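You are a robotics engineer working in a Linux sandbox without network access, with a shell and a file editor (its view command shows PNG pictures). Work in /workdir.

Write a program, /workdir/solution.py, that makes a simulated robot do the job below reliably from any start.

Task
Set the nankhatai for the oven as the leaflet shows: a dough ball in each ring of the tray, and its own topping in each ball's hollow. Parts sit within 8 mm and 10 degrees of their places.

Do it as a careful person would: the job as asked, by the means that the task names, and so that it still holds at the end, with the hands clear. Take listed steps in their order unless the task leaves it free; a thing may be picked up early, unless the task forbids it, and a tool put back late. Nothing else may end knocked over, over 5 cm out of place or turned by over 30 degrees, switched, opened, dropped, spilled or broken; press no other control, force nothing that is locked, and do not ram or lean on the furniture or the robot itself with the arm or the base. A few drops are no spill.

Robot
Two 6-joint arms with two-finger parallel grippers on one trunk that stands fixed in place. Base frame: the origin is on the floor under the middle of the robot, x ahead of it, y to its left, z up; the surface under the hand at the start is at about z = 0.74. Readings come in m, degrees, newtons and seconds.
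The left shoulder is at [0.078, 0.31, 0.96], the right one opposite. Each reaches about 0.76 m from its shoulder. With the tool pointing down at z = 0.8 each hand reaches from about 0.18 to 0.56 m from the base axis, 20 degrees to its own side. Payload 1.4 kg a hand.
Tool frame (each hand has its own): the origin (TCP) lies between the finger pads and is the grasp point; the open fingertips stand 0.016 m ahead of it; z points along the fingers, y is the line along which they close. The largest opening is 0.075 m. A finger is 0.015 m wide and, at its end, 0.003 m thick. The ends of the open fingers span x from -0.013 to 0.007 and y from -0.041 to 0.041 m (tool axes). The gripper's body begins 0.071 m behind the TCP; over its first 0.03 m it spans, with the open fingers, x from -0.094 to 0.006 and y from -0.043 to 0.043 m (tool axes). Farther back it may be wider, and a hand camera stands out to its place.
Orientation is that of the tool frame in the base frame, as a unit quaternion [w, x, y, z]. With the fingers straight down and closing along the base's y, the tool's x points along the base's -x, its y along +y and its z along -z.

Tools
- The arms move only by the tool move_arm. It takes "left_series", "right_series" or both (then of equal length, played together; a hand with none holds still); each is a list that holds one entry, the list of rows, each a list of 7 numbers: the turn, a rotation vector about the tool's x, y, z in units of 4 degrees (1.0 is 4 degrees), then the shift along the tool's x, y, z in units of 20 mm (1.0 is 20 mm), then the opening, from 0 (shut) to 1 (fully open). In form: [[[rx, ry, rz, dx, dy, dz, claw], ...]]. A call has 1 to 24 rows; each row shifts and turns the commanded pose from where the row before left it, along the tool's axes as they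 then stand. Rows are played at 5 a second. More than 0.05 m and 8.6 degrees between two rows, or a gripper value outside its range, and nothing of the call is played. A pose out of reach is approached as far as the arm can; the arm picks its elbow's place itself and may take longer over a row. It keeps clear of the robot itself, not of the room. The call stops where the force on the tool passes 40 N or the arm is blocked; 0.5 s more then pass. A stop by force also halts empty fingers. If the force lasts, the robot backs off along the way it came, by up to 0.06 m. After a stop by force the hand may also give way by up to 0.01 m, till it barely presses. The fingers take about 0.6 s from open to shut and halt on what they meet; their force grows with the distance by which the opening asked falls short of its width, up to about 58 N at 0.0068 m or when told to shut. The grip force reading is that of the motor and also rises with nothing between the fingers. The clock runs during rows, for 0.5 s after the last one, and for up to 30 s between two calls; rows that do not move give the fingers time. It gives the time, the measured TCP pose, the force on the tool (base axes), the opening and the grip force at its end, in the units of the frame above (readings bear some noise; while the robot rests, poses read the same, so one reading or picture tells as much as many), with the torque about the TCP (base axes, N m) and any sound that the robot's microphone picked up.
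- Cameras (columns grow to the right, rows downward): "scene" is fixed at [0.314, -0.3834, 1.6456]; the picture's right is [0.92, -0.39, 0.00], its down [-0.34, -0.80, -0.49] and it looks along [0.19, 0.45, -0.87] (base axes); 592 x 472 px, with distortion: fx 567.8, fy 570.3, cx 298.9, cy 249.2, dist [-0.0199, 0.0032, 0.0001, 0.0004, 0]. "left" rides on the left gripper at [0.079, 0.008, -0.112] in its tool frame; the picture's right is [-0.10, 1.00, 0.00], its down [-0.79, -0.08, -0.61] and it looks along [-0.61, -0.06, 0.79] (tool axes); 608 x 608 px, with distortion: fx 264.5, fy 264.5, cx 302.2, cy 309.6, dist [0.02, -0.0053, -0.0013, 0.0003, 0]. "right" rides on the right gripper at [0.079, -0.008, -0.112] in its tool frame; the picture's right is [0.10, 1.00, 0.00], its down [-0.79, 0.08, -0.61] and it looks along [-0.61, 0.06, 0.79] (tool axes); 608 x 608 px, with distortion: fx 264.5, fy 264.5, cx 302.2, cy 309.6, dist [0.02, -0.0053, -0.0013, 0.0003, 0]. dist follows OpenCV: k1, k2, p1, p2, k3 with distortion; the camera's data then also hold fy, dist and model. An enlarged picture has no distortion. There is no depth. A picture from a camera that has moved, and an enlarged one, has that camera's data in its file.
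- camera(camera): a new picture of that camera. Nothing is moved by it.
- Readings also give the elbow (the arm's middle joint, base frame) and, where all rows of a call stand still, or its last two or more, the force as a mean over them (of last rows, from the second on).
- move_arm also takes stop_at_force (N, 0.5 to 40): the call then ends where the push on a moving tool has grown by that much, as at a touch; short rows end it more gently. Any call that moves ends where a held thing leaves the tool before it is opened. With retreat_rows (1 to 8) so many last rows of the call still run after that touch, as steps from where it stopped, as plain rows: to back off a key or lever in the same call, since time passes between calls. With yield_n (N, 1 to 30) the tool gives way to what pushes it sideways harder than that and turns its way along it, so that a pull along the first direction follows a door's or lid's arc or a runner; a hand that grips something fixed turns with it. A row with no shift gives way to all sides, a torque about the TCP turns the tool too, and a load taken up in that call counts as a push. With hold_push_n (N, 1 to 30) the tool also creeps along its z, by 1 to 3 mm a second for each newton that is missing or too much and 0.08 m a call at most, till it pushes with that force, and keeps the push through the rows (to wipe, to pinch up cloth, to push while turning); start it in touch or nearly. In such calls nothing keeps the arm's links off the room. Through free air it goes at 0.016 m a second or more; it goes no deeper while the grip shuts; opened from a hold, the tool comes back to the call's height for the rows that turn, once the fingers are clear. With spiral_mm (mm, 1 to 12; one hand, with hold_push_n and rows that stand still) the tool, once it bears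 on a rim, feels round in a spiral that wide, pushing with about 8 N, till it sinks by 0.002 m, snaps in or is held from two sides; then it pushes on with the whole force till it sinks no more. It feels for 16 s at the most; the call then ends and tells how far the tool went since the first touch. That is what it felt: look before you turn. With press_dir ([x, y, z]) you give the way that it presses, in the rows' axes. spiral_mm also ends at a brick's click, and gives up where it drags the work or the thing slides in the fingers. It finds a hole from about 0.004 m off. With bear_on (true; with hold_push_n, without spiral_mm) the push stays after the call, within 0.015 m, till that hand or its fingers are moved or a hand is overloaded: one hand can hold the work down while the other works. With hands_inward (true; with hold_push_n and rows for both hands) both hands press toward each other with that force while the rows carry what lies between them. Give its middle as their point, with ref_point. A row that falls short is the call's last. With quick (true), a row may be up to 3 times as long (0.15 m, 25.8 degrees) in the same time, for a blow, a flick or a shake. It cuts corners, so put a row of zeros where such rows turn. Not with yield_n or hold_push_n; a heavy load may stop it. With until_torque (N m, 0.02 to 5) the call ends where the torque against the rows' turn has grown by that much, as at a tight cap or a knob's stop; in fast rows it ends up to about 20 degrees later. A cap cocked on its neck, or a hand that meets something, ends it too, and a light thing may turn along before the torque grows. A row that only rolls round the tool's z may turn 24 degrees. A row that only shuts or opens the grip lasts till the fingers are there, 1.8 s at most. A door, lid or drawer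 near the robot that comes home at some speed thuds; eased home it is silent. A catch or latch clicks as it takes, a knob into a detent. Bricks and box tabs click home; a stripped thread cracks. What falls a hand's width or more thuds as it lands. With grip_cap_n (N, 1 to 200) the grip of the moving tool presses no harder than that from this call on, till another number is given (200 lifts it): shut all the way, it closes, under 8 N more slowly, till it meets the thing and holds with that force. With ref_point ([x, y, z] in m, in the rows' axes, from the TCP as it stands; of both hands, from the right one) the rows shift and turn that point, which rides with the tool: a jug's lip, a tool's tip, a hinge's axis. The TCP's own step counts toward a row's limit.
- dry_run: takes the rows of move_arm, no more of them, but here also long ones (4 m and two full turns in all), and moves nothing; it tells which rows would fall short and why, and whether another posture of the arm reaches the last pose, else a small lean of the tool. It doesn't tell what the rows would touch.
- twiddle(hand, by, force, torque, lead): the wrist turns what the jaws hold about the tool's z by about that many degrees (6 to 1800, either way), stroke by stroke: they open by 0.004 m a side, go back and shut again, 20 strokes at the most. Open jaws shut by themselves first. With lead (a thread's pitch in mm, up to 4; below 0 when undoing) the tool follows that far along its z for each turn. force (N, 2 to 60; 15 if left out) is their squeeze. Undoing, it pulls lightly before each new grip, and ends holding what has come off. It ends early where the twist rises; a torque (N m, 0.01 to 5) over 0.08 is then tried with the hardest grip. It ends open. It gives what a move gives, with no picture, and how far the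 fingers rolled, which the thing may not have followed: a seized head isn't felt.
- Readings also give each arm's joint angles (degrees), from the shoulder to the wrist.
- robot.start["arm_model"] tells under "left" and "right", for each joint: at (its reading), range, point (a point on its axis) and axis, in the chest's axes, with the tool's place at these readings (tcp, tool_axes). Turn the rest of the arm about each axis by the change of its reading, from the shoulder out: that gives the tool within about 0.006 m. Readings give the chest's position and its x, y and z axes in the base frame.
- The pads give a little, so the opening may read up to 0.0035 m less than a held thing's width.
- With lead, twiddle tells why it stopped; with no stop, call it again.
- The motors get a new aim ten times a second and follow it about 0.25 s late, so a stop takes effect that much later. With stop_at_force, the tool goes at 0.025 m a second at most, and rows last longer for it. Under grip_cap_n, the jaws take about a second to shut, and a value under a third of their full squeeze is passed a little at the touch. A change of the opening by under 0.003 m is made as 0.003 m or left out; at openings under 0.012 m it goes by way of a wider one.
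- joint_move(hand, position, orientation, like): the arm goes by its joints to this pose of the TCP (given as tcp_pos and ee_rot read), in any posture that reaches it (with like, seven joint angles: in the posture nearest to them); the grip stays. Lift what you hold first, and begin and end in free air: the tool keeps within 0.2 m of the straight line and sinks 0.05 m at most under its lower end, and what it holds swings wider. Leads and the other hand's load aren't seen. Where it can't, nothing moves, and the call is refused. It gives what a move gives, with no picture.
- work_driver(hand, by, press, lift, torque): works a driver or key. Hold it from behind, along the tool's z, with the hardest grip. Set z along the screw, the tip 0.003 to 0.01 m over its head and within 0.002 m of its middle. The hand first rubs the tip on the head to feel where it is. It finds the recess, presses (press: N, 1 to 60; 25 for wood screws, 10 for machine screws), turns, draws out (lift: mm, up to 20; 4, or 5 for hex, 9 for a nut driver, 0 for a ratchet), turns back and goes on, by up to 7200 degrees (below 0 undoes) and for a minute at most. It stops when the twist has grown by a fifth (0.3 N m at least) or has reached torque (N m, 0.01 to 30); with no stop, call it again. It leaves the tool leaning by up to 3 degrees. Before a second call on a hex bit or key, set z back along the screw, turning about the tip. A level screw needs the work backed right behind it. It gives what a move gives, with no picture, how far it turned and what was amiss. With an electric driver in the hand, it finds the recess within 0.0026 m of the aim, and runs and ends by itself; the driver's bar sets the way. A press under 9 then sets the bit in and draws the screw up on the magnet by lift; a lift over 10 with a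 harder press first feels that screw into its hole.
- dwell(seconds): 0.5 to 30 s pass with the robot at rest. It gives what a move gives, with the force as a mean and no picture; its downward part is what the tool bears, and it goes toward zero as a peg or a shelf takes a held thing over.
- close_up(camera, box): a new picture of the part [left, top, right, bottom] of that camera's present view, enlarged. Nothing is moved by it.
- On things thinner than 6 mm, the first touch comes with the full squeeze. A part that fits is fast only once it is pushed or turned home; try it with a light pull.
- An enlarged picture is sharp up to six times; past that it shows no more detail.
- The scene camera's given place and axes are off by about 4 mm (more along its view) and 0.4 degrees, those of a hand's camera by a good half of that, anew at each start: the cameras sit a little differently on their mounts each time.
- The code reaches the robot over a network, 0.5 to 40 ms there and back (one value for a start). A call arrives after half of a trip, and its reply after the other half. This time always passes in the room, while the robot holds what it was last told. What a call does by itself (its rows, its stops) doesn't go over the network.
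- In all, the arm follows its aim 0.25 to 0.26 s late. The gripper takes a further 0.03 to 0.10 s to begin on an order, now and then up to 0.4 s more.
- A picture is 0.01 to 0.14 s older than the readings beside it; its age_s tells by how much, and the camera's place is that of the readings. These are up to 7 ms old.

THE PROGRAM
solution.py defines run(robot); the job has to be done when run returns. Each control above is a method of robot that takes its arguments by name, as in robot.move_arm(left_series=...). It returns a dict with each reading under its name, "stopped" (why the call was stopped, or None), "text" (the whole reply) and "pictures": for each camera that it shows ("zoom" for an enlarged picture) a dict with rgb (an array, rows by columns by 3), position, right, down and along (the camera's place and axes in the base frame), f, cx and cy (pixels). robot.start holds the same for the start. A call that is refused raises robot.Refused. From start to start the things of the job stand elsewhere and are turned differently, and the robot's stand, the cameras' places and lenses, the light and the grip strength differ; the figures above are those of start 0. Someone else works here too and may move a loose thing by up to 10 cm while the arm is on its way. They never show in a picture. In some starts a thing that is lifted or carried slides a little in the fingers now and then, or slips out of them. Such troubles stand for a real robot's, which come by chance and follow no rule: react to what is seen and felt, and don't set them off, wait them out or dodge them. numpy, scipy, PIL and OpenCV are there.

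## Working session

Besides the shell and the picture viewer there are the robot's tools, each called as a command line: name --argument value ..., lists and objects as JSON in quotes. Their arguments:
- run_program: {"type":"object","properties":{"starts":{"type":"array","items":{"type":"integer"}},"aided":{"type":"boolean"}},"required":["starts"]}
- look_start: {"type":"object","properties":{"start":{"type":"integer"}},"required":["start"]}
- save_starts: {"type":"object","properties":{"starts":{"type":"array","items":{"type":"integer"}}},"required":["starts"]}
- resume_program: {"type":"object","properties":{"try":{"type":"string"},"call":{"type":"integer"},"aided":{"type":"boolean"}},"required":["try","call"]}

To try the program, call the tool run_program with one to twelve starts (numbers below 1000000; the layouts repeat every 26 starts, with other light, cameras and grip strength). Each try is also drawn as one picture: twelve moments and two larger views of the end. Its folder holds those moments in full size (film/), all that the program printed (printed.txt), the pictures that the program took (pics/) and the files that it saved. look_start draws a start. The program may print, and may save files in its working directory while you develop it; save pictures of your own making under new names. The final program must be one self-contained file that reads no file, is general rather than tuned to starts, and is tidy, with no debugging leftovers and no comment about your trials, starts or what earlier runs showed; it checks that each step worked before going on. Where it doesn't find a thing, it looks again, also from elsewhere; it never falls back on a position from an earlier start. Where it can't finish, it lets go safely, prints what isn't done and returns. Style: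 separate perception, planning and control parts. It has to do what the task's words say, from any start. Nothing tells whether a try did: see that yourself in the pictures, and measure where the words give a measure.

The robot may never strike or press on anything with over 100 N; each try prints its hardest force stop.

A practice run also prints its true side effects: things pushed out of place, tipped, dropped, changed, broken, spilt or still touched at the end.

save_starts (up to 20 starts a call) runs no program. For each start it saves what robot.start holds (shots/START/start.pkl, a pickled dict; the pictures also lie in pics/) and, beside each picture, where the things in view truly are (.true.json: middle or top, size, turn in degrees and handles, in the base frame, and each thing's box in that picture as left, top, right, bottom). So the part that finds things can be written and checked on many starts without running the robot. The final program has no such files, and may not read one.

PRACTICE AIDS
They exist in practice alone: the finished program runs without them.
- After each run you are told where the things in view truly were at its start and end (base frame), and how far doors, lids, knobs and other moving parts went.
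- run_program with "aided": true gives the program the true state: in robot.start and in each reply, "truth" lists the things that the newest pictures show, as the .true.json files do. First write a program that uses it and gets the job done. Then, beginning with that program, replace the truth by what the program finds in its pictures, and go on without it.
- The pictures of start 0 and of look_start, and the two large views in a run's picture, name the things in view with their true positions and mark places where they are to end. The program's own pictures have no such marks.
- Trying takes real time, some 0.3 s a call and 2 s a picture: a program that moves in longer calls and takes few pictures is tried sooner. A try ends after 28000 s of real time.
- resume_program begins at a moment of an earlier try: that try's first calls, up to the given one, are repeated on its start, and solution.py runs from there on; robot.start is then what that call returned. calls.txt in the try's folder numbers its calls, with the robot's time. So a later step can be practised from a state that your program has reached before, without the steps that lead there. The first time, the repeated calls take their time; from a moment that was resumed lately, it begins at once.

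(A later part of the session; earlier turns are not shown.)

```bash
cd /workdir; awk -F'[[ ]' '$2>=209 && $2<=248 || $2>=396 && $2<=473' runs/021_start2/trace.txt | grep -v 'observe\|PLAN\|remeas\|no outl' | sed 's/  */ /g; s/stopped in //; s/; the comm.*//' | cut -c1-150; grep -h 'opening 3[789]' runs/021*/trace.txt | awk '{printf "%s/%s ", $6,$11}'
```

```text
[210 435s] settle True calls 1 miss [-0.7 -0.4 1.0] rot [ 0.3 -0.2 -0.3] elbow 132 F [-0.5, -0.2, 1.3]
[211 436s] opening 38.6 -> 39.1 calls 1 0.9s grip 0.1
[212 436s] hold [ 1.8 -0.5 0.8] [-0.2 -0.4 -0.8] 99 w39.1/0.1N t0 | err [ 4.2 -0.6 0.4] true t0 dyaw 0
[217 444s] hold [ 0.0 0.0 0.0] [ 0.0 0.0 0.0] w39.1/0.0N t60 | err [-92.5 22.2 81.5] true t0 dyaw 0
[220 450s] hold [ 0.0 0.0 0.0] [ 0.0 0.0 0.0] w39.1/0.1N t47 | err [ 64.7 -47.1 71.1] true t0 dyaw 0
[221 451s] opening 48.4 -> 48.1 calls 1 0.9s grip 0.1
[222 453s] TRANSFER FAILED
[227 461s] inspect cardamom [ 487.7 330.1 756.5] t0 yaw-1 38 | err [ 2.6 0.5 0.5] true t0 dyaw 0 
[231 470s] settle True calls 2 miss [-0.0 -0.5 0.2] rot [-0.3 -0.2 -0.2] elbow 126 F [-2.5, -0.4, 1.0]
[232 471s] opening 38.3 -> 38.0 calls 1 1.0s grip 0.5
[233 471s] hold [ 1.0 -0.1 0.4] [-0.8 -1.2 -2.0] 99 w38.0/0.5N t1 | err [ 3.2 -0.4 -0.0] true t0 dyaw 0
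[237 478s] hold [-0.0 -0.4 0.0] [ 0.6 0.6 0.1] 99 w38.0/0.2N t15 | err [ 0.9 -1.4 -1.2] true t15 dyaw 0
[240 482s] hold [ 0.3 -0.1 -0.0] [ 0.3 -0.4 -0.1] 99 w38.0/0.9N t1 | err [ 1.2 -1.8 -0.5] true t0 dyaw 0
[241 485s] settle True calls 1 miss [-0.9 0.8 -0.7] rot [ 0.2 0.2 0.0] elbow 57 F [-4.4, 2.1, 0.4]
[242 486s] opening 48.4 -> 48.1 calls 1 1.0s grip 0.0
[248 496s] inspect cardamom [630.9 -34.0 752.5] t0 yaw7 94 | err [-1.0 -0.8 0.5] true t0 dyaw 0 PLACE off [-3.6 1.7 0.0] turn 0.0 ring 2
[397 790s] settle True calls 1 miss [-1.1 -0.2 0.4] rot [ 0.1 0.1 0.1] elbow 70 F [-3.9, 0.1, 1.2]
[398 791s] opening 38.9 -> 39.1 calls 1 1.5s grip 0.2
[399 791s] hold [ 0.7 0.6 -0.3] [-0.2 -0.5 1.6] 99 w39.1/0.2N t1 | err [ 3.1 0.2 0.1] true t0 dyaw 0
[404 802s] hold [ 0.0 0.0 0.0] [ 0.0 0.0 0.0] w39.1/0.1N t30 | err [ -44.8 -182.0 155.5] true t0 dyaw 0
[407 809s] hold [ 0.0 0.0 0.0] [ 0.0 0.0 0.0] w39.1/0.0N t54 | err [-68.8 -55.9 68.0] true t0 dyaw 0
[408 810s] opening 48.4 -> 48.1 calls 1 1.0s grip 0.0
[409 811s] TRANSFER FAILED
[412 814s] inspect cocoa [ 618.9 420.4 756.5] GONE | err [-6.4 29.7 0.5] true t0 dyaw 0
[417 826s] inspect cocoa [ 627.5 390.7 756.5] t0 yaw1 48 | err [ 1.9 -0.1 0.5] true t0 dyaw 0 
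[421 834s] settle True calls 2 miss [-1.4 0.3 0.3] rot [ 0.1 -0.0 0.2] elbow 67 F [-5.4, -0.9, 0.9]
[422 835s] opening 38.9 -> 39.1 calls 1 0.9s grip 0.2
[423 835s] hold [ 0.3 0.4 -0.2] [ 1.2 -0.1 3.7] 99 w39.1/0.2N t1 | err [ 3.8 -1.2 -0.2] true t0 dyaw 0
[427 842s] hold [ 0.0 0.0 0.0] [ 0.0 0.0 0.0] w39.1/0.0N t25 | err [ 13.1 -107.0 133.2] true t0 dyaw 0
[430 850s] hold [ 0.0 0.0 0.0] [ 0.0 0.0 0.0] w39.1/0.1N t6 | err [-23.4 61.3 89.0] true t0 dyaw 0
[431 851s] opening 48.4 -> 48.1 calls 1 0.9s grip 0.0
[432 852s] TRANSFER FAILED
[443 874s] inspect cocoa [ 627.5 390.7 756.5] MIRAGE BAD18,BAD99,BAD56,BAD99 | err [-3.1 28.9 0.5] true t0 dyaw 0
[448 886s] inspect cocoa [ 632.6 361.6 756.5] t0 yaw-2 72 | err [ 1.8 -0.2 0.5] true t0 dyaw 0 
[453 897s] settle True calls 3 miss [ 1.1 -0.5 -0.2] rot [-0.5 0.1 -0.2] elbow 77 F [-4.3, -0.9, 1.8]
[454 898s] STOPPED row 1 (left hand): the held thing left the tool
[454 898s] opening 38.9 -> 37.2 calls 1 0.9s grip 1.6
[455 898s] hold [ 2.3 0.1 -0.2] [ 1.5 0.4 -1.6] 99 w37.2/1.6N t2 | err [ 4.7 -1.2 -0.4] true t0 dyaw 0
[460 907s] hold [ 0.4 0.5 -0.6] [-0.1 0.4 -0.0] 99 w38.2/0.8N t40 | err [-1.5 -0.5 -2.0] true t40 dyaw 0
[463 914s] hold [ 0.3 -0.3 -0.2] [ 0.2 -0.2 0.0] 99 w38.2/1.0N t1 | err [ 1.1 -1.2 -1.6] true t1 dyaw 0
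[466 920s] settle True calls 3 miss [-0.1 0.3 0.9] rot [-0.3 -0.1 -0.0] elbow 84 F [-3.5, 1.8, 1.3]
[467 921s] opening 48.4 -> 48.3 calls 1 0.9s grip 0.1
[473 934s] inspect cocoa [496.9 -49.1 752.5] t0 yaw-46 37 | err [-1.2 0.2 0.5] true t0 dyaw 0 PLACE off [-2.4 1.9 0.0] turn 0.0 ring 8
37.8/1.5 38.9/0.8 38.9/0.7 37.5/1.3 38.6/0.8 38.9/0.4 38.9/0.2 37.5/1.6 37.5/1.6 38.4/0.1 38.6/1.3 38.9/0.2 38.9/0.4 39.1/0.5 39.1/0.3 38.6/0.1 38.9/0.6 39.1/0.3 37.2/1.1 37.2/1.4 39.1/0.2 39.1/0.0 39.1/0.1 38.0/0.5 38.9/1.7 39.1/1.0 38.6/0.1 38.9/0.4 39.1/0.8 39.1/0.2 39.1/0.2 37.2/1.6 39.0/0.6 39.0/0.4 39.0/0.7 39.0/0.6 39.0/0.5 39.0/0.2 39.0/0.8 39.0/0.3 39.0/0.6 
```

```bash
cd /workdir && cat build.sh && wc -l src/*.py dev/*.py && cat src/a_base.py src/b_shapes.py src/c_model.py
```

```text
#!/bin/bash
# usage: build.sh [extra files appended]
cd /workdir; cat src/*.py "$@" > solution.py; python -m py_compile solution.py && wc -l solution.py
   119 src/a_base.py
    70 src/b_shapes.py
   121 src/c_model.py
   181 src/d_percept.py
   237 src/d_percept2.py
   136 src/d_percept3.py
   161 src/e_world.py
   133 src/f_plan.py
   244 src/f_plan2.py
   156 src/g_control.py
   346 src/h_job.py
    37 dev/ak.py
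    28 dev/col1.py
    30 dev/col2.py
     5 dev/common.py
    21 dev/data.py
    41 dev/exp1.py
    48 dev/exp10.py
    21 dev/exp11.py
    37 dev/exp2.py
    31 dev/exp3.py
    66 dev/exp4.py
    12 dev/exp5.py
    61 dev/exp6.py
    30 dev/exp7.py
    36 dev/exp8.py
    34 dev/exp9.py
    33 dev/fine.py
    18 dev/fit1.py
    35 dev/fit2.py
    40 dev/fit3.py
     8 dev/fit4.py
    22 dev/fit5.py
    28 dev/fit6.py
    62 dev/fitshape.py
    13 dev/fric.py
    27 dev/kin.py
    16 dev/look3.py
    48 dev/outl.py
    57 dev/pnp.py
    14 dev/reach.py
    21 dev/runlog.py
     4 dev/t5.py
    14 dev/t5b.py
     6 dev/t5c.py
    12 dev/t_body.py
    11 dev/t_fit.py
     9 dev/t_grips.py
    18 dev/t_grips2.py
     9 dev/t_grips3.py
     9 dev/t_grips4.py
    10 dev/t_grips5.py
    17 dev/t_grips6.py
    17 dev/t_hold.py
    11 dev/t_moves.py
    11 dev/t_outl.py
    24 dev/t_over.py
    32 dev/t_plan.py
    20 dev/t_rings.py
    12 dev/t_sight.py
     9 dev/t_steps.py
     9 dev/t_surv.py
    15 dev/t_tmp.py
    14 dev/tips.py
    28 dev/tips2.py
     5 dev/tr_all.py
   128 dev/trace.py
    18 dev/traygeo.py
    26 dev/util.py
     9 dev/v1.py
    10 dev/v2.py
    12 dev/v3.py
    18 dev/v4.py
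    13 dev/v5.py
    15 dev/v6.py
  3459 total
"""Sets nankhatai for the oven: a dough ball in each ring of the tray, then a topping in each hollow.

Parts, in order: geometry and known shapes, arm model, perception, planning, control, the job.
Lengths are in metres and angles in radians; poses are 4 x 4 matrices in the base frame.
"""
from contextlib import suppress
from dataclasses import dataclass, replace
from functools import cache

import cv2
import numpy as np
from scipy.optimize import least_squares
from scipy.spatial import cKDTree
from scipy.spatial.transform import Rotation

MM = 0.001
DEG = np.pi / 180
UP = np.array([0.0, 0.0, 1.0])


# ======================================================================================
# Geometry
# ======================================================================================

def turn(axis, angle):
    """Rotation matrices about one coordinate axis."""
    i, j = [(1, 2), (2, 0), (0, 1)][axis]
    matrix = np.zeros(np.shape(angle) + (3, 3))
    matrix[..., axis, axis] = 1
    matrix[..., i, i] = matrix[..., j, j] = np.cos(angle)
    matrix[..., j, i] = np.sin(angle)
    matrix[..., i, j] = -np.sin(angle)
    return matrix


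def spin(vector):
    """Rotation matrices of rotation vectors."""
    vector = np.array(vector, float)
    return Rotation.from_rotvec(vector.reshape(-1, 3)).as_matrix().reshape(vector.shape + (3,))


def rotation_between(start, end):
    """Rotation vectors (base axes) that turn the poses `start` into the poses `end`."""
    relative = end[..., :3, :3] @ np.swapaxes(start[..., :3, :3], -1, -2)
    return Rotation.from_matrix(relative.reshape(-1, 3, 3)).as_rotvec().reshape(relative.shape[:-1])


def frame(rotation=np.eye(3), position=(0.0, 0.0, 0.0)):
    pose = np.zeros(np.broadcast_shapes(np.shape(rotation)[:-2], np.shape(position)[:-1]) + (4, 4))
    pose[..., :3, :3], pose[..., :3, 3], pose[..., 3, 3] = rotation, position, 1
    return pose


def inverse(pose):
    back = np.swapaxes(pose[..., :3, :3], -1, -2)
    return frame(back, -(back @ pose[..., :3, 3:])[..., 0])


def apply(pose, points):
    """Points of a pose's frame in the outer frame: many points for each pose, or one point."""
    points = np.asarray(points, float)
    if points.ndim == 1:
        return pose[..., :3, :3] @ points + pose[..., :3, 3]
    offset = pose[:3, 3] if pose.ndim == 2 else pose[..., None, :3, 3]
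    return points @ np.swapaxes(pose[..., :3, :3], -1, -2) + offset


def shifted(pose, offset):
    return frame(pose[..., :3, :3], pose[..., :3, 3] + offset)


def nudged(pose, change):
    """The pose shifted by change[:3] and turned about its own origin by change[3:], in base axes."""
    return frame(spin(change[3:]) @ pose[:3, :3], pose[:3, 3] + change[:3])


def difference(start, end):
    """The six numbers by which `nudged` takes `start` to `end`."""
    return np.concatenate([end[..., :3, 3] - start[..., :3, 3], rotation_between(start, end)], -1)


def length(vectors):
    return np.linalg.norm(vectors, axis=-1)


def unit(vectors):
    return vectors / np.maximum(length(vectors), 1e-12)[..., None]


def heading(angle):
    return np.stack([np.cos(angle), np.sin(angle), np.zeros_like(angle)], -1)


def bearing(vector):
    return np.arctan2(vector[..., 1], vector[..., 0])


def wrap(angle, period=2 * np.pi):
    return (angle + period / 2) % period - period / 2


def tilt(pose):
    return np.arccos(np.clip(pose[..., 2, 2], -1, 1))


def at_height(eye, point, z):
    """Where the ray from an eye through a point is at this height."""
    return eye + (point - eye) * (z - eye[2]) / (point[2] - eye[2])


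def combinations(*values):
    """Every combination of the given values, as one flat array for each argument."""
    return [grid.ravel() for grid in np.meshgrid(*values, indexing="ij")]


def hand_rotation(yaw, pitch, roll=0.0):
    """Fingers down, leaning toward the heading `yaw` by `pitch`; `roll` slopes the closing line."""
    return turn(2, yaw) @ turn(0, roll) @ turn(1, -np.asarray(pitch)) @ np.diag([-1.0, 1.0, -1.0])



# ======================================================================================
# Known shapes, and what the leaflet asks for
# ======================================================================================

TABLE_Z, LINER_Z, BOARD_Z, RIM_Z, CLUTTER_Z = 0.740, 0.744, 0.748, 0.753, 0.785
TRAY_SIZE, LINER_SIZE = np.array([0.29, 0.24]), np.array([0.2644, 0.2152])
RING_RADIUS = 0.0249
# Ring centres in the tray's frame, far row first; x runs along the rows, to the right.
RINGS = np.array([[0.08505 * column, 0.06805 * row, 0.0] for row in (1, 0, -1) for column in (-1, 0, 1)])
# The leaflet's steps: what goes into which row. Nuts lie along the row, narrow end to the right.
ROWS = {"cardamom": 0, "rose": 1, "cocoa": 2, "almond": 0, "cherry": 1, "pistachio": 2}
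MOST_SHIFT, MOST_TURN = 8 * MM, 10 * DEG


@dataclass(eq=False)
class Shape:
    """A part as a stack of level rings round its middle, right way up; x points to a nut's narrow end."""

    rings: np.ndarray           # ring, corner, coordinate
    is_round: bool
    grip_axes: list             # lines along which it can be pinched, each with the angle it may be off by
    squeeze: float              # by how much the fingers fall short of its width to hold it without a dent
    softness: float = 1e-4      # by what share a grip may change its width

    def __post_init__(self):
        self.corners = self.rings.reshape(-1, 3)
        self.radius = length(self.corners).max()
        self.height = np.ptp(self.corners[:, 2])
        levels, areas = self.rings.mean(1), self.rings[..., :2].var(1).sum(1)
        self.centre_of_mass = np.average(levels, 0, areas * np.convolve(np.diff(levels[:, 2]), [1, 1]))
        closed = np.concatenate([self.rings[:1] * [0, 0, 1], self.rings, self.rings[-1:] * [0, 0, 1]])
        closed = np.concatenate([closed, closed[:, :1]], 1)
        self.skin = cv2.resize(closed, (20 * int(self.radius / MM), 24 * len(closed))).reshape(-1, 3)
        self.dots = np.vstack([self.corners, self.skin[::len(self.skin) // 200 | 1]])


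def turned_rings(profile, corners):
    spokes = heading(np.linspace(0, 2 * np.pi, corners, endpoint=False))
    return MM * np.array([radius * spokes + z * UP for radius, z in profile])


def nut_rings(size, taper):
    x, y, _ = heading(np.linspace(0, 2 * np.pi, 20, endpoint=False)).T
    y = y * (1 - taper * x)
    levels = [(0.54, -1), (0.868, -0.69), (1, -0.19), (0.932, 0.4), (0.652, 0.836), (0.24, 1)]
    return MM * np.array(size) / 2 * [np.column_stack([s * x, s * y / y.max(), z + 0 * x]) for s, z in levels]


ALL_ROUND = [(axis, 4 * DEG) for axis in heading(np.linspace(0, np.pi, 24, endpoint=False))]
NUT_AXES = [(np.eye(3)[0], 8 * DEG), (np.eye(3)[1], 8 * DEG), (np.eye(3)[2], 8 * DEG)]
BALL = Shape(turned_rings([(17, -8.5), (19.7, -6.7), (20.7, -2.65), (20.3, 2.35), (18.5, 6.4), (15.9, 8.5),
                           (12.5, 5.5)], 48), True, ALL_ROUND, 2.5 * MM, 0.025)
HOLLOW_FLOOR = 5.5 * MM * UP
CHERRY = Shape(turned_rings([(6.9, -7), (9, -3.95), (9, 1.05), (6.35, 5.55), (2.25, 7)], 24),
               True, ALL_ROUND + 4 * [(UP, 4 * DEG)], 1.0 * MM)
# The cherry's two sharp edges: radius, height, and how steeply the faces on either side of it look up.
CHERRY_CREASES = [(6.9 * MM, -7 * MM, -90 * DEG, -35 * DEG), (6.35 * MM, 5.55 * MM, 30 * DEG, 71 * DEG)]
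SHAPES = {"cardamom": BALL, "rose": BALL, "cocoa": BALL, "cherry": CHERRY,
          "almond": Shape(nut_rings((23.4, 13.85, 8.9), 0.28), False, NUT_AXES, 1.5 * MM),
          "pistachio": Shape(nut_rings((20.2, 11.45, 10.0), 0.105), False, NUT_AXES, 1.5 * MM)}

# Each material's colours, as a stretch of (log red/green, log green/blue) counted from the liner's.
TINTS = {"liner": [(-0.01, -0.02), (0.03, 0.04)], "wood": [(0.04, -0.02), (0.15, 0.18)],
         "grey": [(-0.14, -0.27), (-0.04, -0.11)], "blue": [(-0.47, -0.55), (-0.32, -0.47)],
         "cardamom": [(-0.10, 0.05), (0.03, 0.30)], "rose": [(0.17, -0.30), (0.36, -0.29)],
         "cocoa": [(0.13, -0.11), (0.30, 0.12)], "almond": [(0.29, 0.12), (0.39, 0.40)],
         "cherry": [(0.60, -0.20), (1.60, -0.33)], "pistachio": [(-0.17, 0.36), (-0.27, 0.75)]}
BROWNS = {"almond", "cocoa"}    # their colours overlap, so size tells them apart

# ======================================================================================
# Arm model
# ======================================================================================

JOINT_LIMITS = DEG * np.array([[-148, -88, 2, -88, 2, -118], [173, 118, 175, 88, 178, 118]])
SHOULDER_OFFSET, UPPER_ARM, FOREARM, FOREARM_OFFSET, WRIST_LINK = 0.02, 0.264, 0.245, 0.06, 0.0741
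WRIST_TO_TOOL = np.array([0.044, 0.0, 0.1663])
LEAST_ELBOW = 33 * DEG      # with a straighter elbow the hand is no longer where it is read
GEAR_PLAY = 0.16 * DEG
OPEN = 0.075
FINGERTIP = np.array([0.0, 0.0, 0.016])
NO_LOAD = np.zeros((0, 3))      # a load is given by points of it in the tool's frame
CAMERA_MOUNTS = {"left": frame(spin([-0.4963, -0.5472, 1.6009]), [0.0798, 0.0078, -0.1131]),
                 "right": frame(spin([-0.5336, -0.4834, 1.4151]), [0.0793, -0.0076, -0.1114])}

# What the readings may be wrong by, as (expected, spread): joint zeros, sag per N m, gear play,
# slack that gravity takes up, the camera's mount and the arm's foot.
ARM_ERRORS = {
    "zero": (np.zeros(6), DEG * np.array([1.5, 2, 2, 3, 2, 3])),
    "sag": (DEG * np.array([0, 0.04, 0.02, 0.24, 0.22, 0]), DEG * np.array([0, 0.03, 0.05, 0.15, 0.2, 0])),
    "play": (DEG * np.array([-0.15, -0.05, 0, -0.01, -0.04, -0.03]), DEG * np.full(6, 0.04)),
    "slack": (DEG * np.array([0, 0, 0, 0.11, 0.11, 0]), DEG * np.array([0, 0, 0, 0.05, 0.05, 0])),
    "mount": (np.zeros(6), np.r_[[4 * MM] * 3, [0.3 * DEG] * 3]),
    "foot": (np.zeros(6), np.r_[[15 * MM] * 3, [1.5 * DEG] * 3]),
}


class ArmModel:
    """Kinematics of one arm, with the errors of its readings as far as they have been measured."""

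    def __init__(self, side):
        self.side = side
        self.sign = -1 if side == "left" else 1
        self.foot = np.array([0.06, -0.3 * self.sign, 0.96])
        self.nominal_mount = CAMERA_MOUNTS[side]
        self.sightings = []
        self._set_errors(np.zeros(6 * len(ARM_ERRORS)))

    def forward(self, joints):
        """The tool's pose of an arm without errors."""
        swing, upper = self.sign * joints[..., 0], joints[..., 1]
        fore = upper + joints[..., 2]
        wrist = fore + joints[..., 3]
        out = (SHOULDER_OFFSET + UPPER_ARM * np.sin(upper) + FOREARM * np.sin(fore)
               - FOREARM_OFFSET * np.cos(fore) + WRIST_LINK * np.sin(wrist))
        up = (UPPER_ARM * np.cos(upper) + FOREARM * np.cos(fore) + FOREARM_OFFSET * np.sin(fore)
              + WRIST_LINK * np.cos(wrist))
        rotation = (turn(2, swing) @ turn(1, wrist) @ turn(0, self.sign * (joints[..., 4] - np.pi / 2))
                    @ turn(2, self.sign * joints[..., 5]))
        centre = self.foot + np.stack([out * np.cos(swing), out * np.sin(swing), up], -1)
        return frame(rotation, centre + rotation @ WRIST_TO_TOOL)

    def backward(self, pose, least_elbow=0.0):
        """Joints of an arm without errors; for a pose that is too far, those that come nearest."""
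        centre = apply(pose, -WRIST_TO_TOOL) - self.foot
        swing = bearing(centre)
        local = turn(2, -swing) @ pose[..., :3, :3]
        wrist = np.arctan2(local[..., 0, 2], local[..., 2, 2]) % (2 * np.pi)
        out = length(centre[..., :2]) - SHOULDER_OFFSET - WRIST_LINK * np.sin(wrist)
        up = centre[..., 2] - WRIST_LINK * np.cos(wrist)
        link, crook = np.hypot(FOREARM, FOREARM_OFFSET), np.arctan2(FOREARM_OFFSET, FOREARM)
        bend = np.arccos(np.clip((out ** 2 + up ** 2 - UPPER_ARM ** 2 - link ** 2) / (2 * UPPER_ARM * link), -1, 1))
        bend = np.maximum(bend, least_elbow - crook)
        upper = np.arctan2(out, up) - np.arctan2(link * np.sin(bend), UPPER_ARM + link * np.cos(bend))
        return np.stack([self.sign * swing, upper, bend + crook, wrist - upper - bend - crook,
                         np.pi / 2 - self.sign * np.arcsin(np.clip(local[..., 1, 2], -1, 1)),
                         self.sign * np.arctan2(local[..., 1, 0], local[..., 1, 1])], -1)

    def tool_pose(self, joints, play):
        """Where the fingers really are when these joints are read."""
        return self._base @ self.forward(joints + self._joint_errors(joints, play))

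    def camera_pose(self, joints, play):
        return self.tool_pose(joints, play) @ self.mount

    def joints_for(self, pose, play=0.0):
        """The joint readings at which the fingers really have this pose."""
        real = self.backward(inverse(self._base) @ pose, 22 * DEG)
        joints = real - self._joint_errors(real, play)
        return real - self._joint_errors(joints, play)

    def reach_margin(self, pose):
        """By what angle the arm stays inside its ranges at this pose; negative if it cannot get there."""
        real, read = self.backward(pose), self.joints_for(pose)
        ranges = np.minimum(np.minimum(real, read) - JOINT_LIMITS[0], JOINT_LIMITS[1] - np.maximum(real, read))
        return np.minimum(ranges.min(-1) - 3 * DEG,
                          np.minimum(real[..., 2] - LEAST_ELBOW, read[..., 2] - LEAST_ELBOW + 7 * DEG))

    def learn(self, joints, play, camera, covariance):
        """Refits the errors to one more sighting: a camera pose that was measured at these joints."""
        covariance = covariance + np.diag(np.r_[[0.25 * MM] * 3, [0.04 * DEG] * 3] ** 2)
        self.sightings.append((joints, play, camera, np.linalg.inv(np.linalg.cholesky(covariance))))
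        joints, play, cameras, weights = map(np.array, zip(*self.sightings))

        def misfit(errors):
            self._set_errors(errors)
            off = (weights @ difference(self.camera_pose(joints, play), cameras)[..., None])[..., 0]
            size = np.maximum((off ** 2).sum(1, keepdims=True) / 30, 1e-9)
            return np.r_[(off * np.sqrt(np.log1p(size) / size if len(off) > 6 else 1)).ravel(), errors]

        self._set_errors(least_squares(misfit, self._errors, max_nfev=30).x)

    def _set_errors(self, errors):
        self._errors = errors
        self._error = {name: expected + spread * values
                       for (name, (expected, spread)), values in zip(ARM_ERRORS.items(), errors.reshape(-1, 6))}
        at_foot = frame(position=self.foot)
        self._base = nudged(at_foot, self._error["foot"]) @ inverse(at_foot)
        self.mount = nudged(self.nominal_mount, self._error["mount"])

    def _joint_errors(self, joints, play):
        upper, fore, wrist = np.moveaxis(np.cumsum(joints[..., 1:4], -1), -1, 0)
        torque = np.zeros_like(joints)
        torque[..., 4] = -0.65 * np.cos(joints[..., 4]) * np.cos(wrist)
        torque[..., 3] = (1.06 + 0.65 * np.sin(joints[..., 4])) * np.sin(wrist)
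        torque[..., 2] = torque[..., 3] + 20.1 * (FOREARM * np.sin(fore) - FOREARM_OFFSET * np.cos(fore))
        torque[..., 1] = torque[..., 2] + 31.9 * UPPER_ARM * np.sin(upper)
        error = self._error
        return error["zero"] + error["sag"] * torque + error["play"] * play + error["slack"] * np.tanh(torque / 0.06)
```

```bash
cd /workdir && cat src/d_percept.py src/d_percept2.py
```

```text
# ======================================================================================
# Perception
# ======================================================================================

class Picture:
    """A picture together with its camera's pose."""

    def __init__(self, data, pose=None, cast=None):
        self.rgb = np.asarray(data["rgb"], np.float32)
        self.cast = cast        # the liner's tint as this camera sees it
        self.focal = np.array([data["f"], data.get("fy", data["f"])])
        self.centre = np.array([data["cx"], data["cy"]])
        self.distortion = np.array(data.get("dist", np.zeros(5)), float)
        if pose is None:
            axes = np.array([data["right"], data["down"], data["along"]], float).T
            pose = frame(Rotation.from_matrix(axes).as_matrix(), data["position"])
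        self.pose = pose

    def project(self, points):
        """Pixels (column, row) of points."""
        local = apply(inverse(self.pose), points)
        x, y = np.moveaxis(local[..., :2] / np.maximum(local[..., 2:], 1e-3), -1, 0)
        k1, k2, p1, p2, k3 = self.distortion
        r2 = np.minimum(x * x + y * y, 4)
        gain = 1 + r2 * (k1 + r2 * (k2 + r2 * k3))
        return self.centre + self.focal * np.stack([x * gain + 2 * p1 * x * y + p2 * (r2 + 2 * x * x),
                                                    y * gain + 2 * p2 * x * y + p1 * (r2 + 2 * y * y)], -1)

    def sample(self, points):
        """Colours at a two-dimensional array of points; black outside the picture."""
        return cv2.remap(self.rgb, self.project(points).astype(np.float32), None, cv2.INTER_LINEAR)

    @property
    def eye(self):
        return self.pose[:3, 3]


class Grid:
    """Square cells over a part of the table; rows run along x and columns along y."""

    def __init__(self, low, high, cell=MM):
        self.low, self.cell = np.array(low, float), cell
        self.shape = tuple(np.ceil((np.array(high) - self.low) / cell).astype(int))

    def points(self, z):
        cells = np.stack(np.indices(self.shape), -1)
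        return np.dstack([self.place(cells), np.full(self.shape, z)])

    def place(self, cells):
        return self.low + self.cell * np.asarray(cells)

    def cells(self, points):
        cells = np.rint((points[..., :2] - self.low) / self.cell).astype(int)
        return np.clip(cells[..., 0], 0, self.shape[0] - 1), np.clip(cells[..., 1], 0, self.shape[1] - 1)


def disc(radius):
    """A round kernel; the radius is in pixels."""
    steps = np.arange(-int(radius), int(radius) + 1)
    return (np.hypot(steps[:, None], steps) <= radius + 0.01).astype(np.uint8)


def band_mean(image, inner, outer):
    """The mean of an image over the ring between two radii (pixels) round every pixel."""
    steps = np.arange(-int(outer), int(outer) + 1)
    radius = np.hypot(steps[:, None], steps)
    kernel = ((radius >= inner) & (radius <= outer)).astype(np.float32)
    return cv2.filter2D(image.astype(np.float32), -1, kernel / kernel.sum(), borderType=cv2.BORDER_CONSTANT)


def tray_pose(x, y, yaw):
    """The tray's frame on the liner. It looks alike after a half turn: its x is taken to the right."""
    return frame(turn(2, wrap(yaw + 100 * DEG, np.pi) - 100 * DEG), [x, y, LINER_Z])


def search_tray(picture, expected=None):
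    """The rough pose of the tray by its printed rings, and how many of them show."""
    grid = Grid((0.28, -0.3), (0.76, 0.58))
    view = picture.sample(grid.points(LINER_Z))
    paper = cv2.morphologyEx(view, cv2.MORPH_CLOSE, disc(4))
    ink = np.clip(5 * (1 - view[..., 0] / (paper[..., 0] + 1)) - 0.5, 0, 1) * (paper[..., 0] > 1.15 * paper[..., 2])
    radius = RING_RADIUS / grid.cell
    rings = 3 * band_mean(ink, radius - 3, radius + 3) - 3 * band_mean(ink, radius + 5, radius + 10)
    rings = np.clip(cv2.GaussianBlur(cv2.dilate(rings, disc(5)), (0, 0), 3), 0, 0.6)[::2, ::2] / 0.6
    padded = np.pad(rings, 60)
    places = grid.points(LINER_Z)[::2, ::2]
    doubt = 0 if expected is None else (length(places - expected[:3, 3]) / 0.06) ** 2
    best = (-np.inf, 0, None)
    for yaw in DEG * np.arange(-180, 0, 2):
        steps = 60 + np.rint(RINGS @ turn(2, yaw).T / (2 * grid.cell)).astype(int)
        count = sum(padded[i:i + rings.shape[0], j:j + rings.shape[1]] for i, j, _ in steps)
        score = count - doubt
        if expected is not None:
            score = score - (wrap(yaw - bearing(expected[:3, 0]), np.pi) / (15 * DEG)) ** 2
        cell = np.unravel_index(score.argmax(), score.shape)
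        if score[cell] > best[0]:
            best = (score[cell], count[cell], tray_pose(*places[cell][:2], yaw))
    return best[2], best[1]


def trace_rings(picture, tray, reach):
    """Points on the printed rings, searched for within `reach` of where the tray's pose puts them.

    Gives their rays in the camera's frame, their rings' numbers and the pixels to a metre there.
    """
    offsets = np.linspace(-reach, reach, 41)
    spokes = heading(np.linspace(0, 2 * np.pi, 48, endpoint=False))
    lines = RINGS[:, None, None] + spokes[None, :, None] * (RING_RADIUS + offsets)[:, None]
    lines = apply(tray, lines.reshape(-1, len(offsets), 3))
    colours = picture.sample(lines)
    light = colours[..., 0] + colours[..., 1]
    inside, outside, darkest = light[:, :4].mean(1), light[:, -4:].mean(1), light.min(1)
    paper = np.minimum(inside, outside)
    ink = np.maximum((0.75 * paper + 0.25 * darkest)[:, None] - light, 0) + 1e-9
    middle = ink @ offsets / ink.sum(1)
    spread = np.sqrt((ink * (offsets - middle[:, None]) ** 2).sum(1) / ink.sum(1))
    scale = length(picture.project(lines[:, -1]) - picture.project(lines[:, 0])) / (2 * reach)
    good = ((darkest < 0.8 * paper) & (abs(inside - outside) < 0.15 * paper) & (paper > 100)
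            & (spread < np.hypot(0.9 * MM, 0.6 / np.maximum(scale, 1))) & (scale > 300)
            & (colours[:, 0, 0] > 1.15 * colours[:, 0, 2]))
    points = lines[:, 0] + (lines[:, -1] - lines[:, 0]) * ((middle + reach) / (2 * reach))[:, None]
    return apply(inverse(picture.pose), points[good]), np.nonzero(good)[0] // len(spokes), scale[good]


def fit_rings(picture, tray, camera_doubt, reaches=(8 * MM, 8 * MM, 4 * MM, 3 * MM)):
    """The camera's pose that makes the picture show the rings on `tray`, with its covariance, or None.

    `camera_doubt` gives six spreads by which the picture's own pose may be off.
    """
    given, change = picture.pose, np.zeros(6)
    centres = apply(tray, RINGS)
    for reach in reaches:
        picture.pose = nudged(given, change * camera_doubt)
        rays, numbers, scale = trace_rings(picture, tray, reach)
        picture.pose = given
        if len(rays) < 50:
            return None

        def misfit(trial):
            camera = nudged(given, trial * camera_doubt)
            way = rays @ camera[:3, :3].T
            points = camera[:3, 3] + way * ((LINER_Z - camera[2, 3]) / way[:, 2:])
            return np.r_[(length(points - centres[numbers]) - RING_RADIUS) * scale / 0.4, trial]

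        fit = least_squares(misfit, change, loss="soft_l1")
        change = fit.x
    if np.median(abs(fit.fun)) > 0.8 or (np.bincount(numbers) >= 8).sum() < 3:
        return None
    return nudged(given, change * camera_doubt), np.linalg.inv(fit.jac.T @ fit.jac) * np.outer(camera_doubt, camera_doubt)


def sight_camera(picture, tray):
    """The pose of a camera that may be some degrees off, measured on the rings of the tray."""
    seen, count = search_tray(picture, tray)
    if count < 2.5:
        return None
    if seen[:3, 0] @ tray[:3, 0] < 0:
        seen = seen @ frame(turn(2, np.pi))
    picture.pose = tray @ inverse(seen) @ picture.pose
    return fit_rings(picture, tray, np.r_[[40 * MM] * 3, [8 * DEG] * 3])


def measure_tray(picture, guess):
    """The tray's pose as a well-placed camera sees it near a guess, or None."""
    fit = fit_rings(picture, guess, np.r_[[10 * MM] * 2, 3 * MM, [0.3 * DEG] * 2, 3 * DEG])
    if fit is None:
        return None
    seen = picture.pose @ inverse(fit[0]) @ guess
    return frame(turn(2, bearing(seen[:3, 0])), at_height(picture.eye, seen[:3, 3], LINER_Z))


def find_tray(picture, expected=None, rings=5.0):
    """The tray's pose if at least so many of its rings show in the picture of a well-placed camera, or None."""
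    guess, count = search_tray(picture, expected)
    return measure_tray(picture, guess) if count >= rings else None


def is_same_tray(tray, other):
    return (length(tray[:3, 3] - other[:3, 3]) < 4 * MM
            and abs(wrap(bearing(tray[:3, 0]) - bearing(other[:3, 0]), np.pi)) < 2 * DEG)


# ---- Colours ------------------------------------------------------------------------

def tint(colours):
    return -np.diff(np.log(colours + 4), axis=-1)


def tint_distances(colours, cast):
    """How far colours are from each material's."""
    u, v = np.moveaxis(tint(colours) - cast.astype(np.float32), -1, 0)
    distances = {}
    for name, ((u0, v0), (u1, v1)) in TINTS.items():
        du, dv = u1 - u0, v1 - v0
        share = np.clip(((u - u0) * du + (v - v0) * dv) / (du * du + dv * dv), 0, 1)
        distances[name] = np.hypot(u - u0 - share * du, v - v0 - share * dv)
    return distances


def likeness(distances, name):
    """From 0 to 1: over a half where a colour is nearer to this material's than to any other."""
    alike = BROWNS if name in BROWNS else {name}
    own, rival = distances[name], np.min([distances[other] for other in TINTS if other not in alike], 0)
    return np.clip(0.5 + (rival - own) / (rival + own + 0.02), 0, 1)


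# ---- The exact pose of a part -------------------------------------------------------

SPOKES = heading(np.linspace(0, 2 * np.pi, 90, endpoint=False))[:, :2]
FINE_SPOKES = heading(np.linspace(0, 2 * np.pi, 240, endpoint=False))[:, :2]
PATCH_CELL = 0.1 * MM
STRAINS = np.array([np.diag([1.0, 0, 0]), np.diag([0, 1.0, 0]), [[0, 0.5, 0], [0.5, 0, 0], [0, 0, 0]]])


@dataclass
class Outline:
    """A part's outline in a plane through it that faces the camera."""

    plane: np.ndarray
    distance: float
    points: np.ndarray
    normals: np.ndarray
    patch: np.ndarray       # the picture in that plane

    @property
    def eye(self):
        return apply(self.plane, [0, 0, -self.distance])


def facing(eye, point):
    along = unit(point - eye)
    right = unit(np.cross(along, [0.001, 0, 1]))
    return frame(np.column_stack([right, np.cross(along, right), along]), point)


def best_loop(score, stiffness):
    """The smooth closed path with the best sum over an array of spokes by radii."""
    radii = np.arange(score.shape[1])
    cost = stiffness * (radii[:, None] - radii) ** 2
    total, sources = np.zeros(len(radii)), []
    for spoke in range(-15, len(score) + 15):
        options = total[:, None] - cost
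        sources.append(options.argmax(0))
        total = options[sources[-1], radii] + score[spoke % len(score)]
    path = [total.argmax()]
    for source in sources[:0:-1]:
        path.append(source[path[-1]])
    return np.array(path[::-1][15:-15])


def trace_outline(picture, kind, guess):
    """The outline of a part of this kind that shows near a guessed place, or None."""
    size = SHAPES[kind].radius
    cells = int((size + 5 * MM) / PATCH_CELL)
    square = PATCH_CELL * np.dstack([*np.meshgrid(*2 * [np.arange(-cells, cells + 1)]), np.zeros(2 * [2 * cells + 1])])
    plane, coarse = facing(picture.eye, guess), 1.3 * square[::5, ::5]
    colours = cv2.blur(picture.sample(apply(plane, coarse)), (2, 2))
    alike, middle = coarse[likeness(tint_distances(colours, picture.cast), kind) > 0.5], np.zeros(3)
    for _ in range(8):
        near = alike[length(alike - middle) < size + MM]
        if len(near) < 60:
            return None
        middle = near.mean(0)
    plane = facing(picture.eye, apply(plane, middle))
    patch = picture.sample(apply(plane, square))

    radii = np.arange(0.2 * size, size + 4 * MM, 0.08 * MM)
    polar = (SPOKES[:, None] * radii[:, None] / PATCH_CELL + cells).astype(np.float32)
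    colours = cv2.remap(cv2.GaussianBlur(patch, (0, 0), 1.2), polar, None, cv2.INTER_LINEAR)
    alike = np.cumsum(np.pad(likeness(tint_distances(colours, picture.cast), kind), ((0, 0), (15, 15)), "edge"), 1)
    ending = (2 * alike[:, 15:-15] - alike[:, :-30] - alike[:, 30:]) / 15
    colours = cv2.GaussianBlur(np.sqrt(cv2.remap(patch, polar, None, cv2.INTER_LINEAR) + 4), (0, 1), 1.2)
    edge = length(np.gradient(colours, axis=1))
    path = best_loop(ending + 0.8 * edge / (edge + 0.1), 0.12 * (0.08 * MM / (radii * 2 * np.pi / len(SPOKES))) ** 2)
    points = SPOKES * radii[path][:, None]
    normals = unit(np.roll(points, -3, 0) - np.roll(points, 3, 0))[:, ::-1] * [1, -1]
    clear = ending[np.arange(len(path)), path] > 0.3
    if clear.mean() < 0.45:
        return None
    return Outline(plane, length(plane[:3, 3] - picture.eye), points[clear], normals[clear], patch)


def trial_rotations(shape):
    """Rotations spread over all the ways in which a part can lie."""
    if not shape.is_round:
        yaw, pitch, roll = combinations(*(DEG * np.arange(*steps) for steps in ((0, 360, 15), (-60, 61, 20), (0, 360, 30))))
        return turn(2, yaw) @ turn(1, pitch) @ turn(0, roll)
    count = 1700 if shape is CHERRY else 200
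    return turn(2, 2.39996 * np.arange(count)) @ turn(1, np.arccos(np.linspace(1, -1, count)))


def match_roughly(shape, outline, rotations):
    """How badly the part's outline matches under each rotation, and where its middle then shows."""
    points, normals = outline.points[::3], outline.normals[::3]
    reach = ((normals @ outline.plane[:3, :2].T @ rotations).astype(np.float32) @ shape.corners.T.astype(np.float32))
    gaps = (points * normals).sum(1) - reach.max(-1)
    middles = gaps @ np.linalg.pinv(normals).T
    return np.log1p(((gaps - middles @ normals.T) / (0.4 * MM)) ** 2).mean(1), middles


def match_cherry(outline, rotations):
    """How well a cherry's rim and sharp edges show under each rotation, and where its middle then shows.

    Reflections hide its colour near the rim, so the traced outline only tells where to search.
    """
    middles = match_roughly(CHERRY, outline, rotations)[1]
    down, right = np.gradient(cv2.GaussianBlur(np.sqrt(outline.patch + 4), (0, 0), 1.3), axis=(0, 1))
    edges = np.array([length(np.cos(angle) * right + np.sin(angle) * down) for angle in np.arange(8) * np.pi / 8])
    grain, side = np.median(edges), len(down)
    edges = np.array([cv2.dilate(np.maximum(edge - cv2.GaussianBlur(edge, (0, 0), 3), 0), disc(1)) for edge in edges])
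    edges = (edges / (edges + 1.5 * grain + 0.005)).ravel()
    shifts = np.column_stack(combinations(*2 * [np.arange(-8, 9, 2)]))

    def strength(points, normals, weights):
        flat = (points[..., :2] + middles[:, None]) * outline.distance / (outline.distance + points[..., 2:])
        column, row = np.moveaxis(np.clip(np.rint(flat / PATCH_CELL).astype(int) + side // 2, 8, side - 9), -1, 0)
        cells = (np.rint(bearing(normals) * 8 / np.pi).astype(int) % 8 * side + row) * side + column
        return np.einsum("rp,rps->rs", weights, edges[cells[..., None] + shifts @ [1, side]] - 0.27) / len(spokes)

    spokes = heading(np.linspace(0, 2 * np.pi, 24, endpoint=False))
    local = frame(outline.plane[:3, :3].T @ rotations)
    corners = apply(local, CHERRY.corners)
    rim = np.take_along_axis(corners, (corners @ spokes.T).argmax(1)[..., None], 1)
    score = strength(rim, spokes, np.ones(rim.shape[:2])) - 0.001 * (shifts ** 2).sum(1)
    for radius, height, *slopes in CHERRY_CREASES:
        away = np.max([apply(local, np.cos(slope) * spokes + np.sin(slope) * UP)[..., 2] for slope in slopes], 0)
        normals = np.cross(apply(local, np.cross(UP, spokes)), UP)
        score += 1.5 * strength(apply(local, radius * spokes + height * UP), normals, np.clip(-4 * away - 0.3, 0, 1))
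    return score.max(1), middles + PATCH_CELL * shifts[score.argmax(1)]


def refine_pose(shape, outlines, pose, prior, spread, steps):
    """Fits a pose to outlines; all but the last may be shifted a little. Gives it, its cost and its misfit.

    The pose is held to `prior` with these six spreads.
    """
    count, noise = len(outlines), 0.12 * MM
    stiffness = np.r_[spread, [0.7 * MM] * (2 * count - 2), [0.03 * MM] * 2, [0.06 * MM] * count,
                      [shape.softness] * len(STRAINS)] ** -2
    slack = np.zeros(len(stiffness) - 6)    # each outline's shift, each one's swelling, and the part's strains
    strained = shape.corners @ STRAINS
    for _ in range(steps):
        slopes, gaps = [], []
        corners = shape.corners + np.tensordot(slack[3 * count:], strained, 1)
        for number, outline in enumerate(outlines):
            shift = slice(2 * number, 2 * number + 2)
            local = apply(inverse(outline.plane) @ pose, corners)
            flat = local[:, :2] * outline.distance / (outline.distance + local[:, 2:]) + slack[shift]
            reach = FINE_SPOKES @ flat.T
            beyond = outline.points @ FINE_SPOKES.T - reach.max(1)
            side = beyond.argmax(1)
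            normals, corner = FINE_SPOKES[side], reach.argmax(1)[side]
            points = apply(outline.plane, np.column_stack([outline.points, local[corner, 2]]))
            pushes = np.column_stack([normals, -(normals * outline.points).sum(1) / outline.distance])
            pushes = pushes @ outline.plane[:3, :3].T
            own = np.zeros((len(side), len(slack)))
            own[:, shift], own[:, 2 * count + number] = normals, 1
            own[:, 3 * count:] = (strained[:, corner] * (pushes @ pose[:3, :3])).sum(-1).T
            slopes.append(np.hstack([pushes, np.cross(points - pose[:3, 3], pushes), own]))
            gaps.append(beyond.max(1) - slack[2 * count + number])
        slopes, gaps = np.vstack(slopes), np.concatenate(gaps)
        weights, state = 0.5 / (noise ** 2 + gaps ** 2), np.r_[difference(prior, pose), slack]
        damping = np.diag(stiffness + np.r_[[0] * 3, [20] * 3, 0 * slack])
        change = np.linalg.solve((slopes.T * weights) @ slopes + damping, slopes.T @ (weights * gaps) - stiffness * state)
        pose, slack = nudged(pose, change[:6]), slack + change[6:]
    cost = 0.5 * np.log1p((gaps / noise) ** 2).sum() + stiffness @ state ** 2
    return pose, cost, np.percentile(abs(gaps), 60) / noise


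def lies_differently(shape, poses, pose):
    """The angle by which poses of a part are turned from one pose; a round part's own turn does not count."""
    if shape.is_round:
        return np.arccos(np.clip(poses[..., :3, 2] @ pose[:3, 2], -1, 1))
    return length(rotation_between(pose, poses))


@dataclass
class Fit:
    pose: np.ndarray
    matches: bool       # the outlines are those of such a part
    lead: float         # by how much it beats the best fit that lies another way


def fit_cherry(outlines, rotations, costs, guess, spread):
    scores, middles = map(np.array, zip(*(match_cherry(outline, rotations) for outline in outlines)))
    costs = costs - 2 * scores.sum(0)
    best = costs.argmin()
    stiffness, pull = np.diag(spread[:3] ** -2), guess[:3, 3] * spread[:3] ** -2
    for outline, middle in zip(outlines, middles[:, best]):
        point = apply(outline.plane, np.r_[middle, 0])
        along = unit(point - outline.eye)
        across = (np.eye(3) - np.outer(along, along)) / (0.1 * MM if outline is outlines[-1] else 0.7 * MM) ** 2
        stiffness, pull = stiffness + across, pull + across @ point
    pose = frame(rotations[best], np.linalg.solve(stiffness, pull))
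    others = costs[lies_differently(CHERRY, rotations, pose) > 25 * DEG]
    return Fit(pose, scores[:, best].mean() > 0.15, 30 * (others.min() - costs[best]))


def fit_part(shape, outlines, guess, spread=None):
    """The pose that explains a part's outlines best. Without six spreads round the guess, it may lie any way."""
    free = spread is None
    spread = np.r_[[8 * MM] * 3, [10.0] * 3] if free else spread
    rotations = np.concatenate([trial_rotations(shape), guess[None, :3, :3]])
    costs = 0.05 * (lies_differently(shape, rotations, guess) / spread[3]) ** 2
    if shape is CHERRY:
        return fit_cherry(outlines, rotations, costs, guess, spread)
    costs = costs + sum(match_roughly(shape, outline, rotations)[0] for outline in outlines)
    starts = []
    for start in frame(rotations[np.argsort(costs)[:200]], guess[:3, 3]):
        if len(starts) < 4 and (not starts or lies_differently(shape, np.array(starts), start).min() > 35 * DEG):
            starts.append(start)
    if free and not shape.is_round:
        starts += list(starts[0] @ frame(turn(0, DEG * np.arange(0, 360, 30)) @ turn(2, [[0], [np.pi]])).reshape(-1, 4, 4))
    fits = [refine_pose(shape, outlines, start, start if free else guess, spread, 12) for start in starts + [guess]]
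    pose, cost, misfit = min(fits, key=lambda fit: fit[1])
    others = [fit[1] for fit in fits if lies_differently(shape, fit[0], pose) > 25 * DEG]
    return Fit(pose, misfit < 1.5, min(others, default=np.inf) - cost)
```

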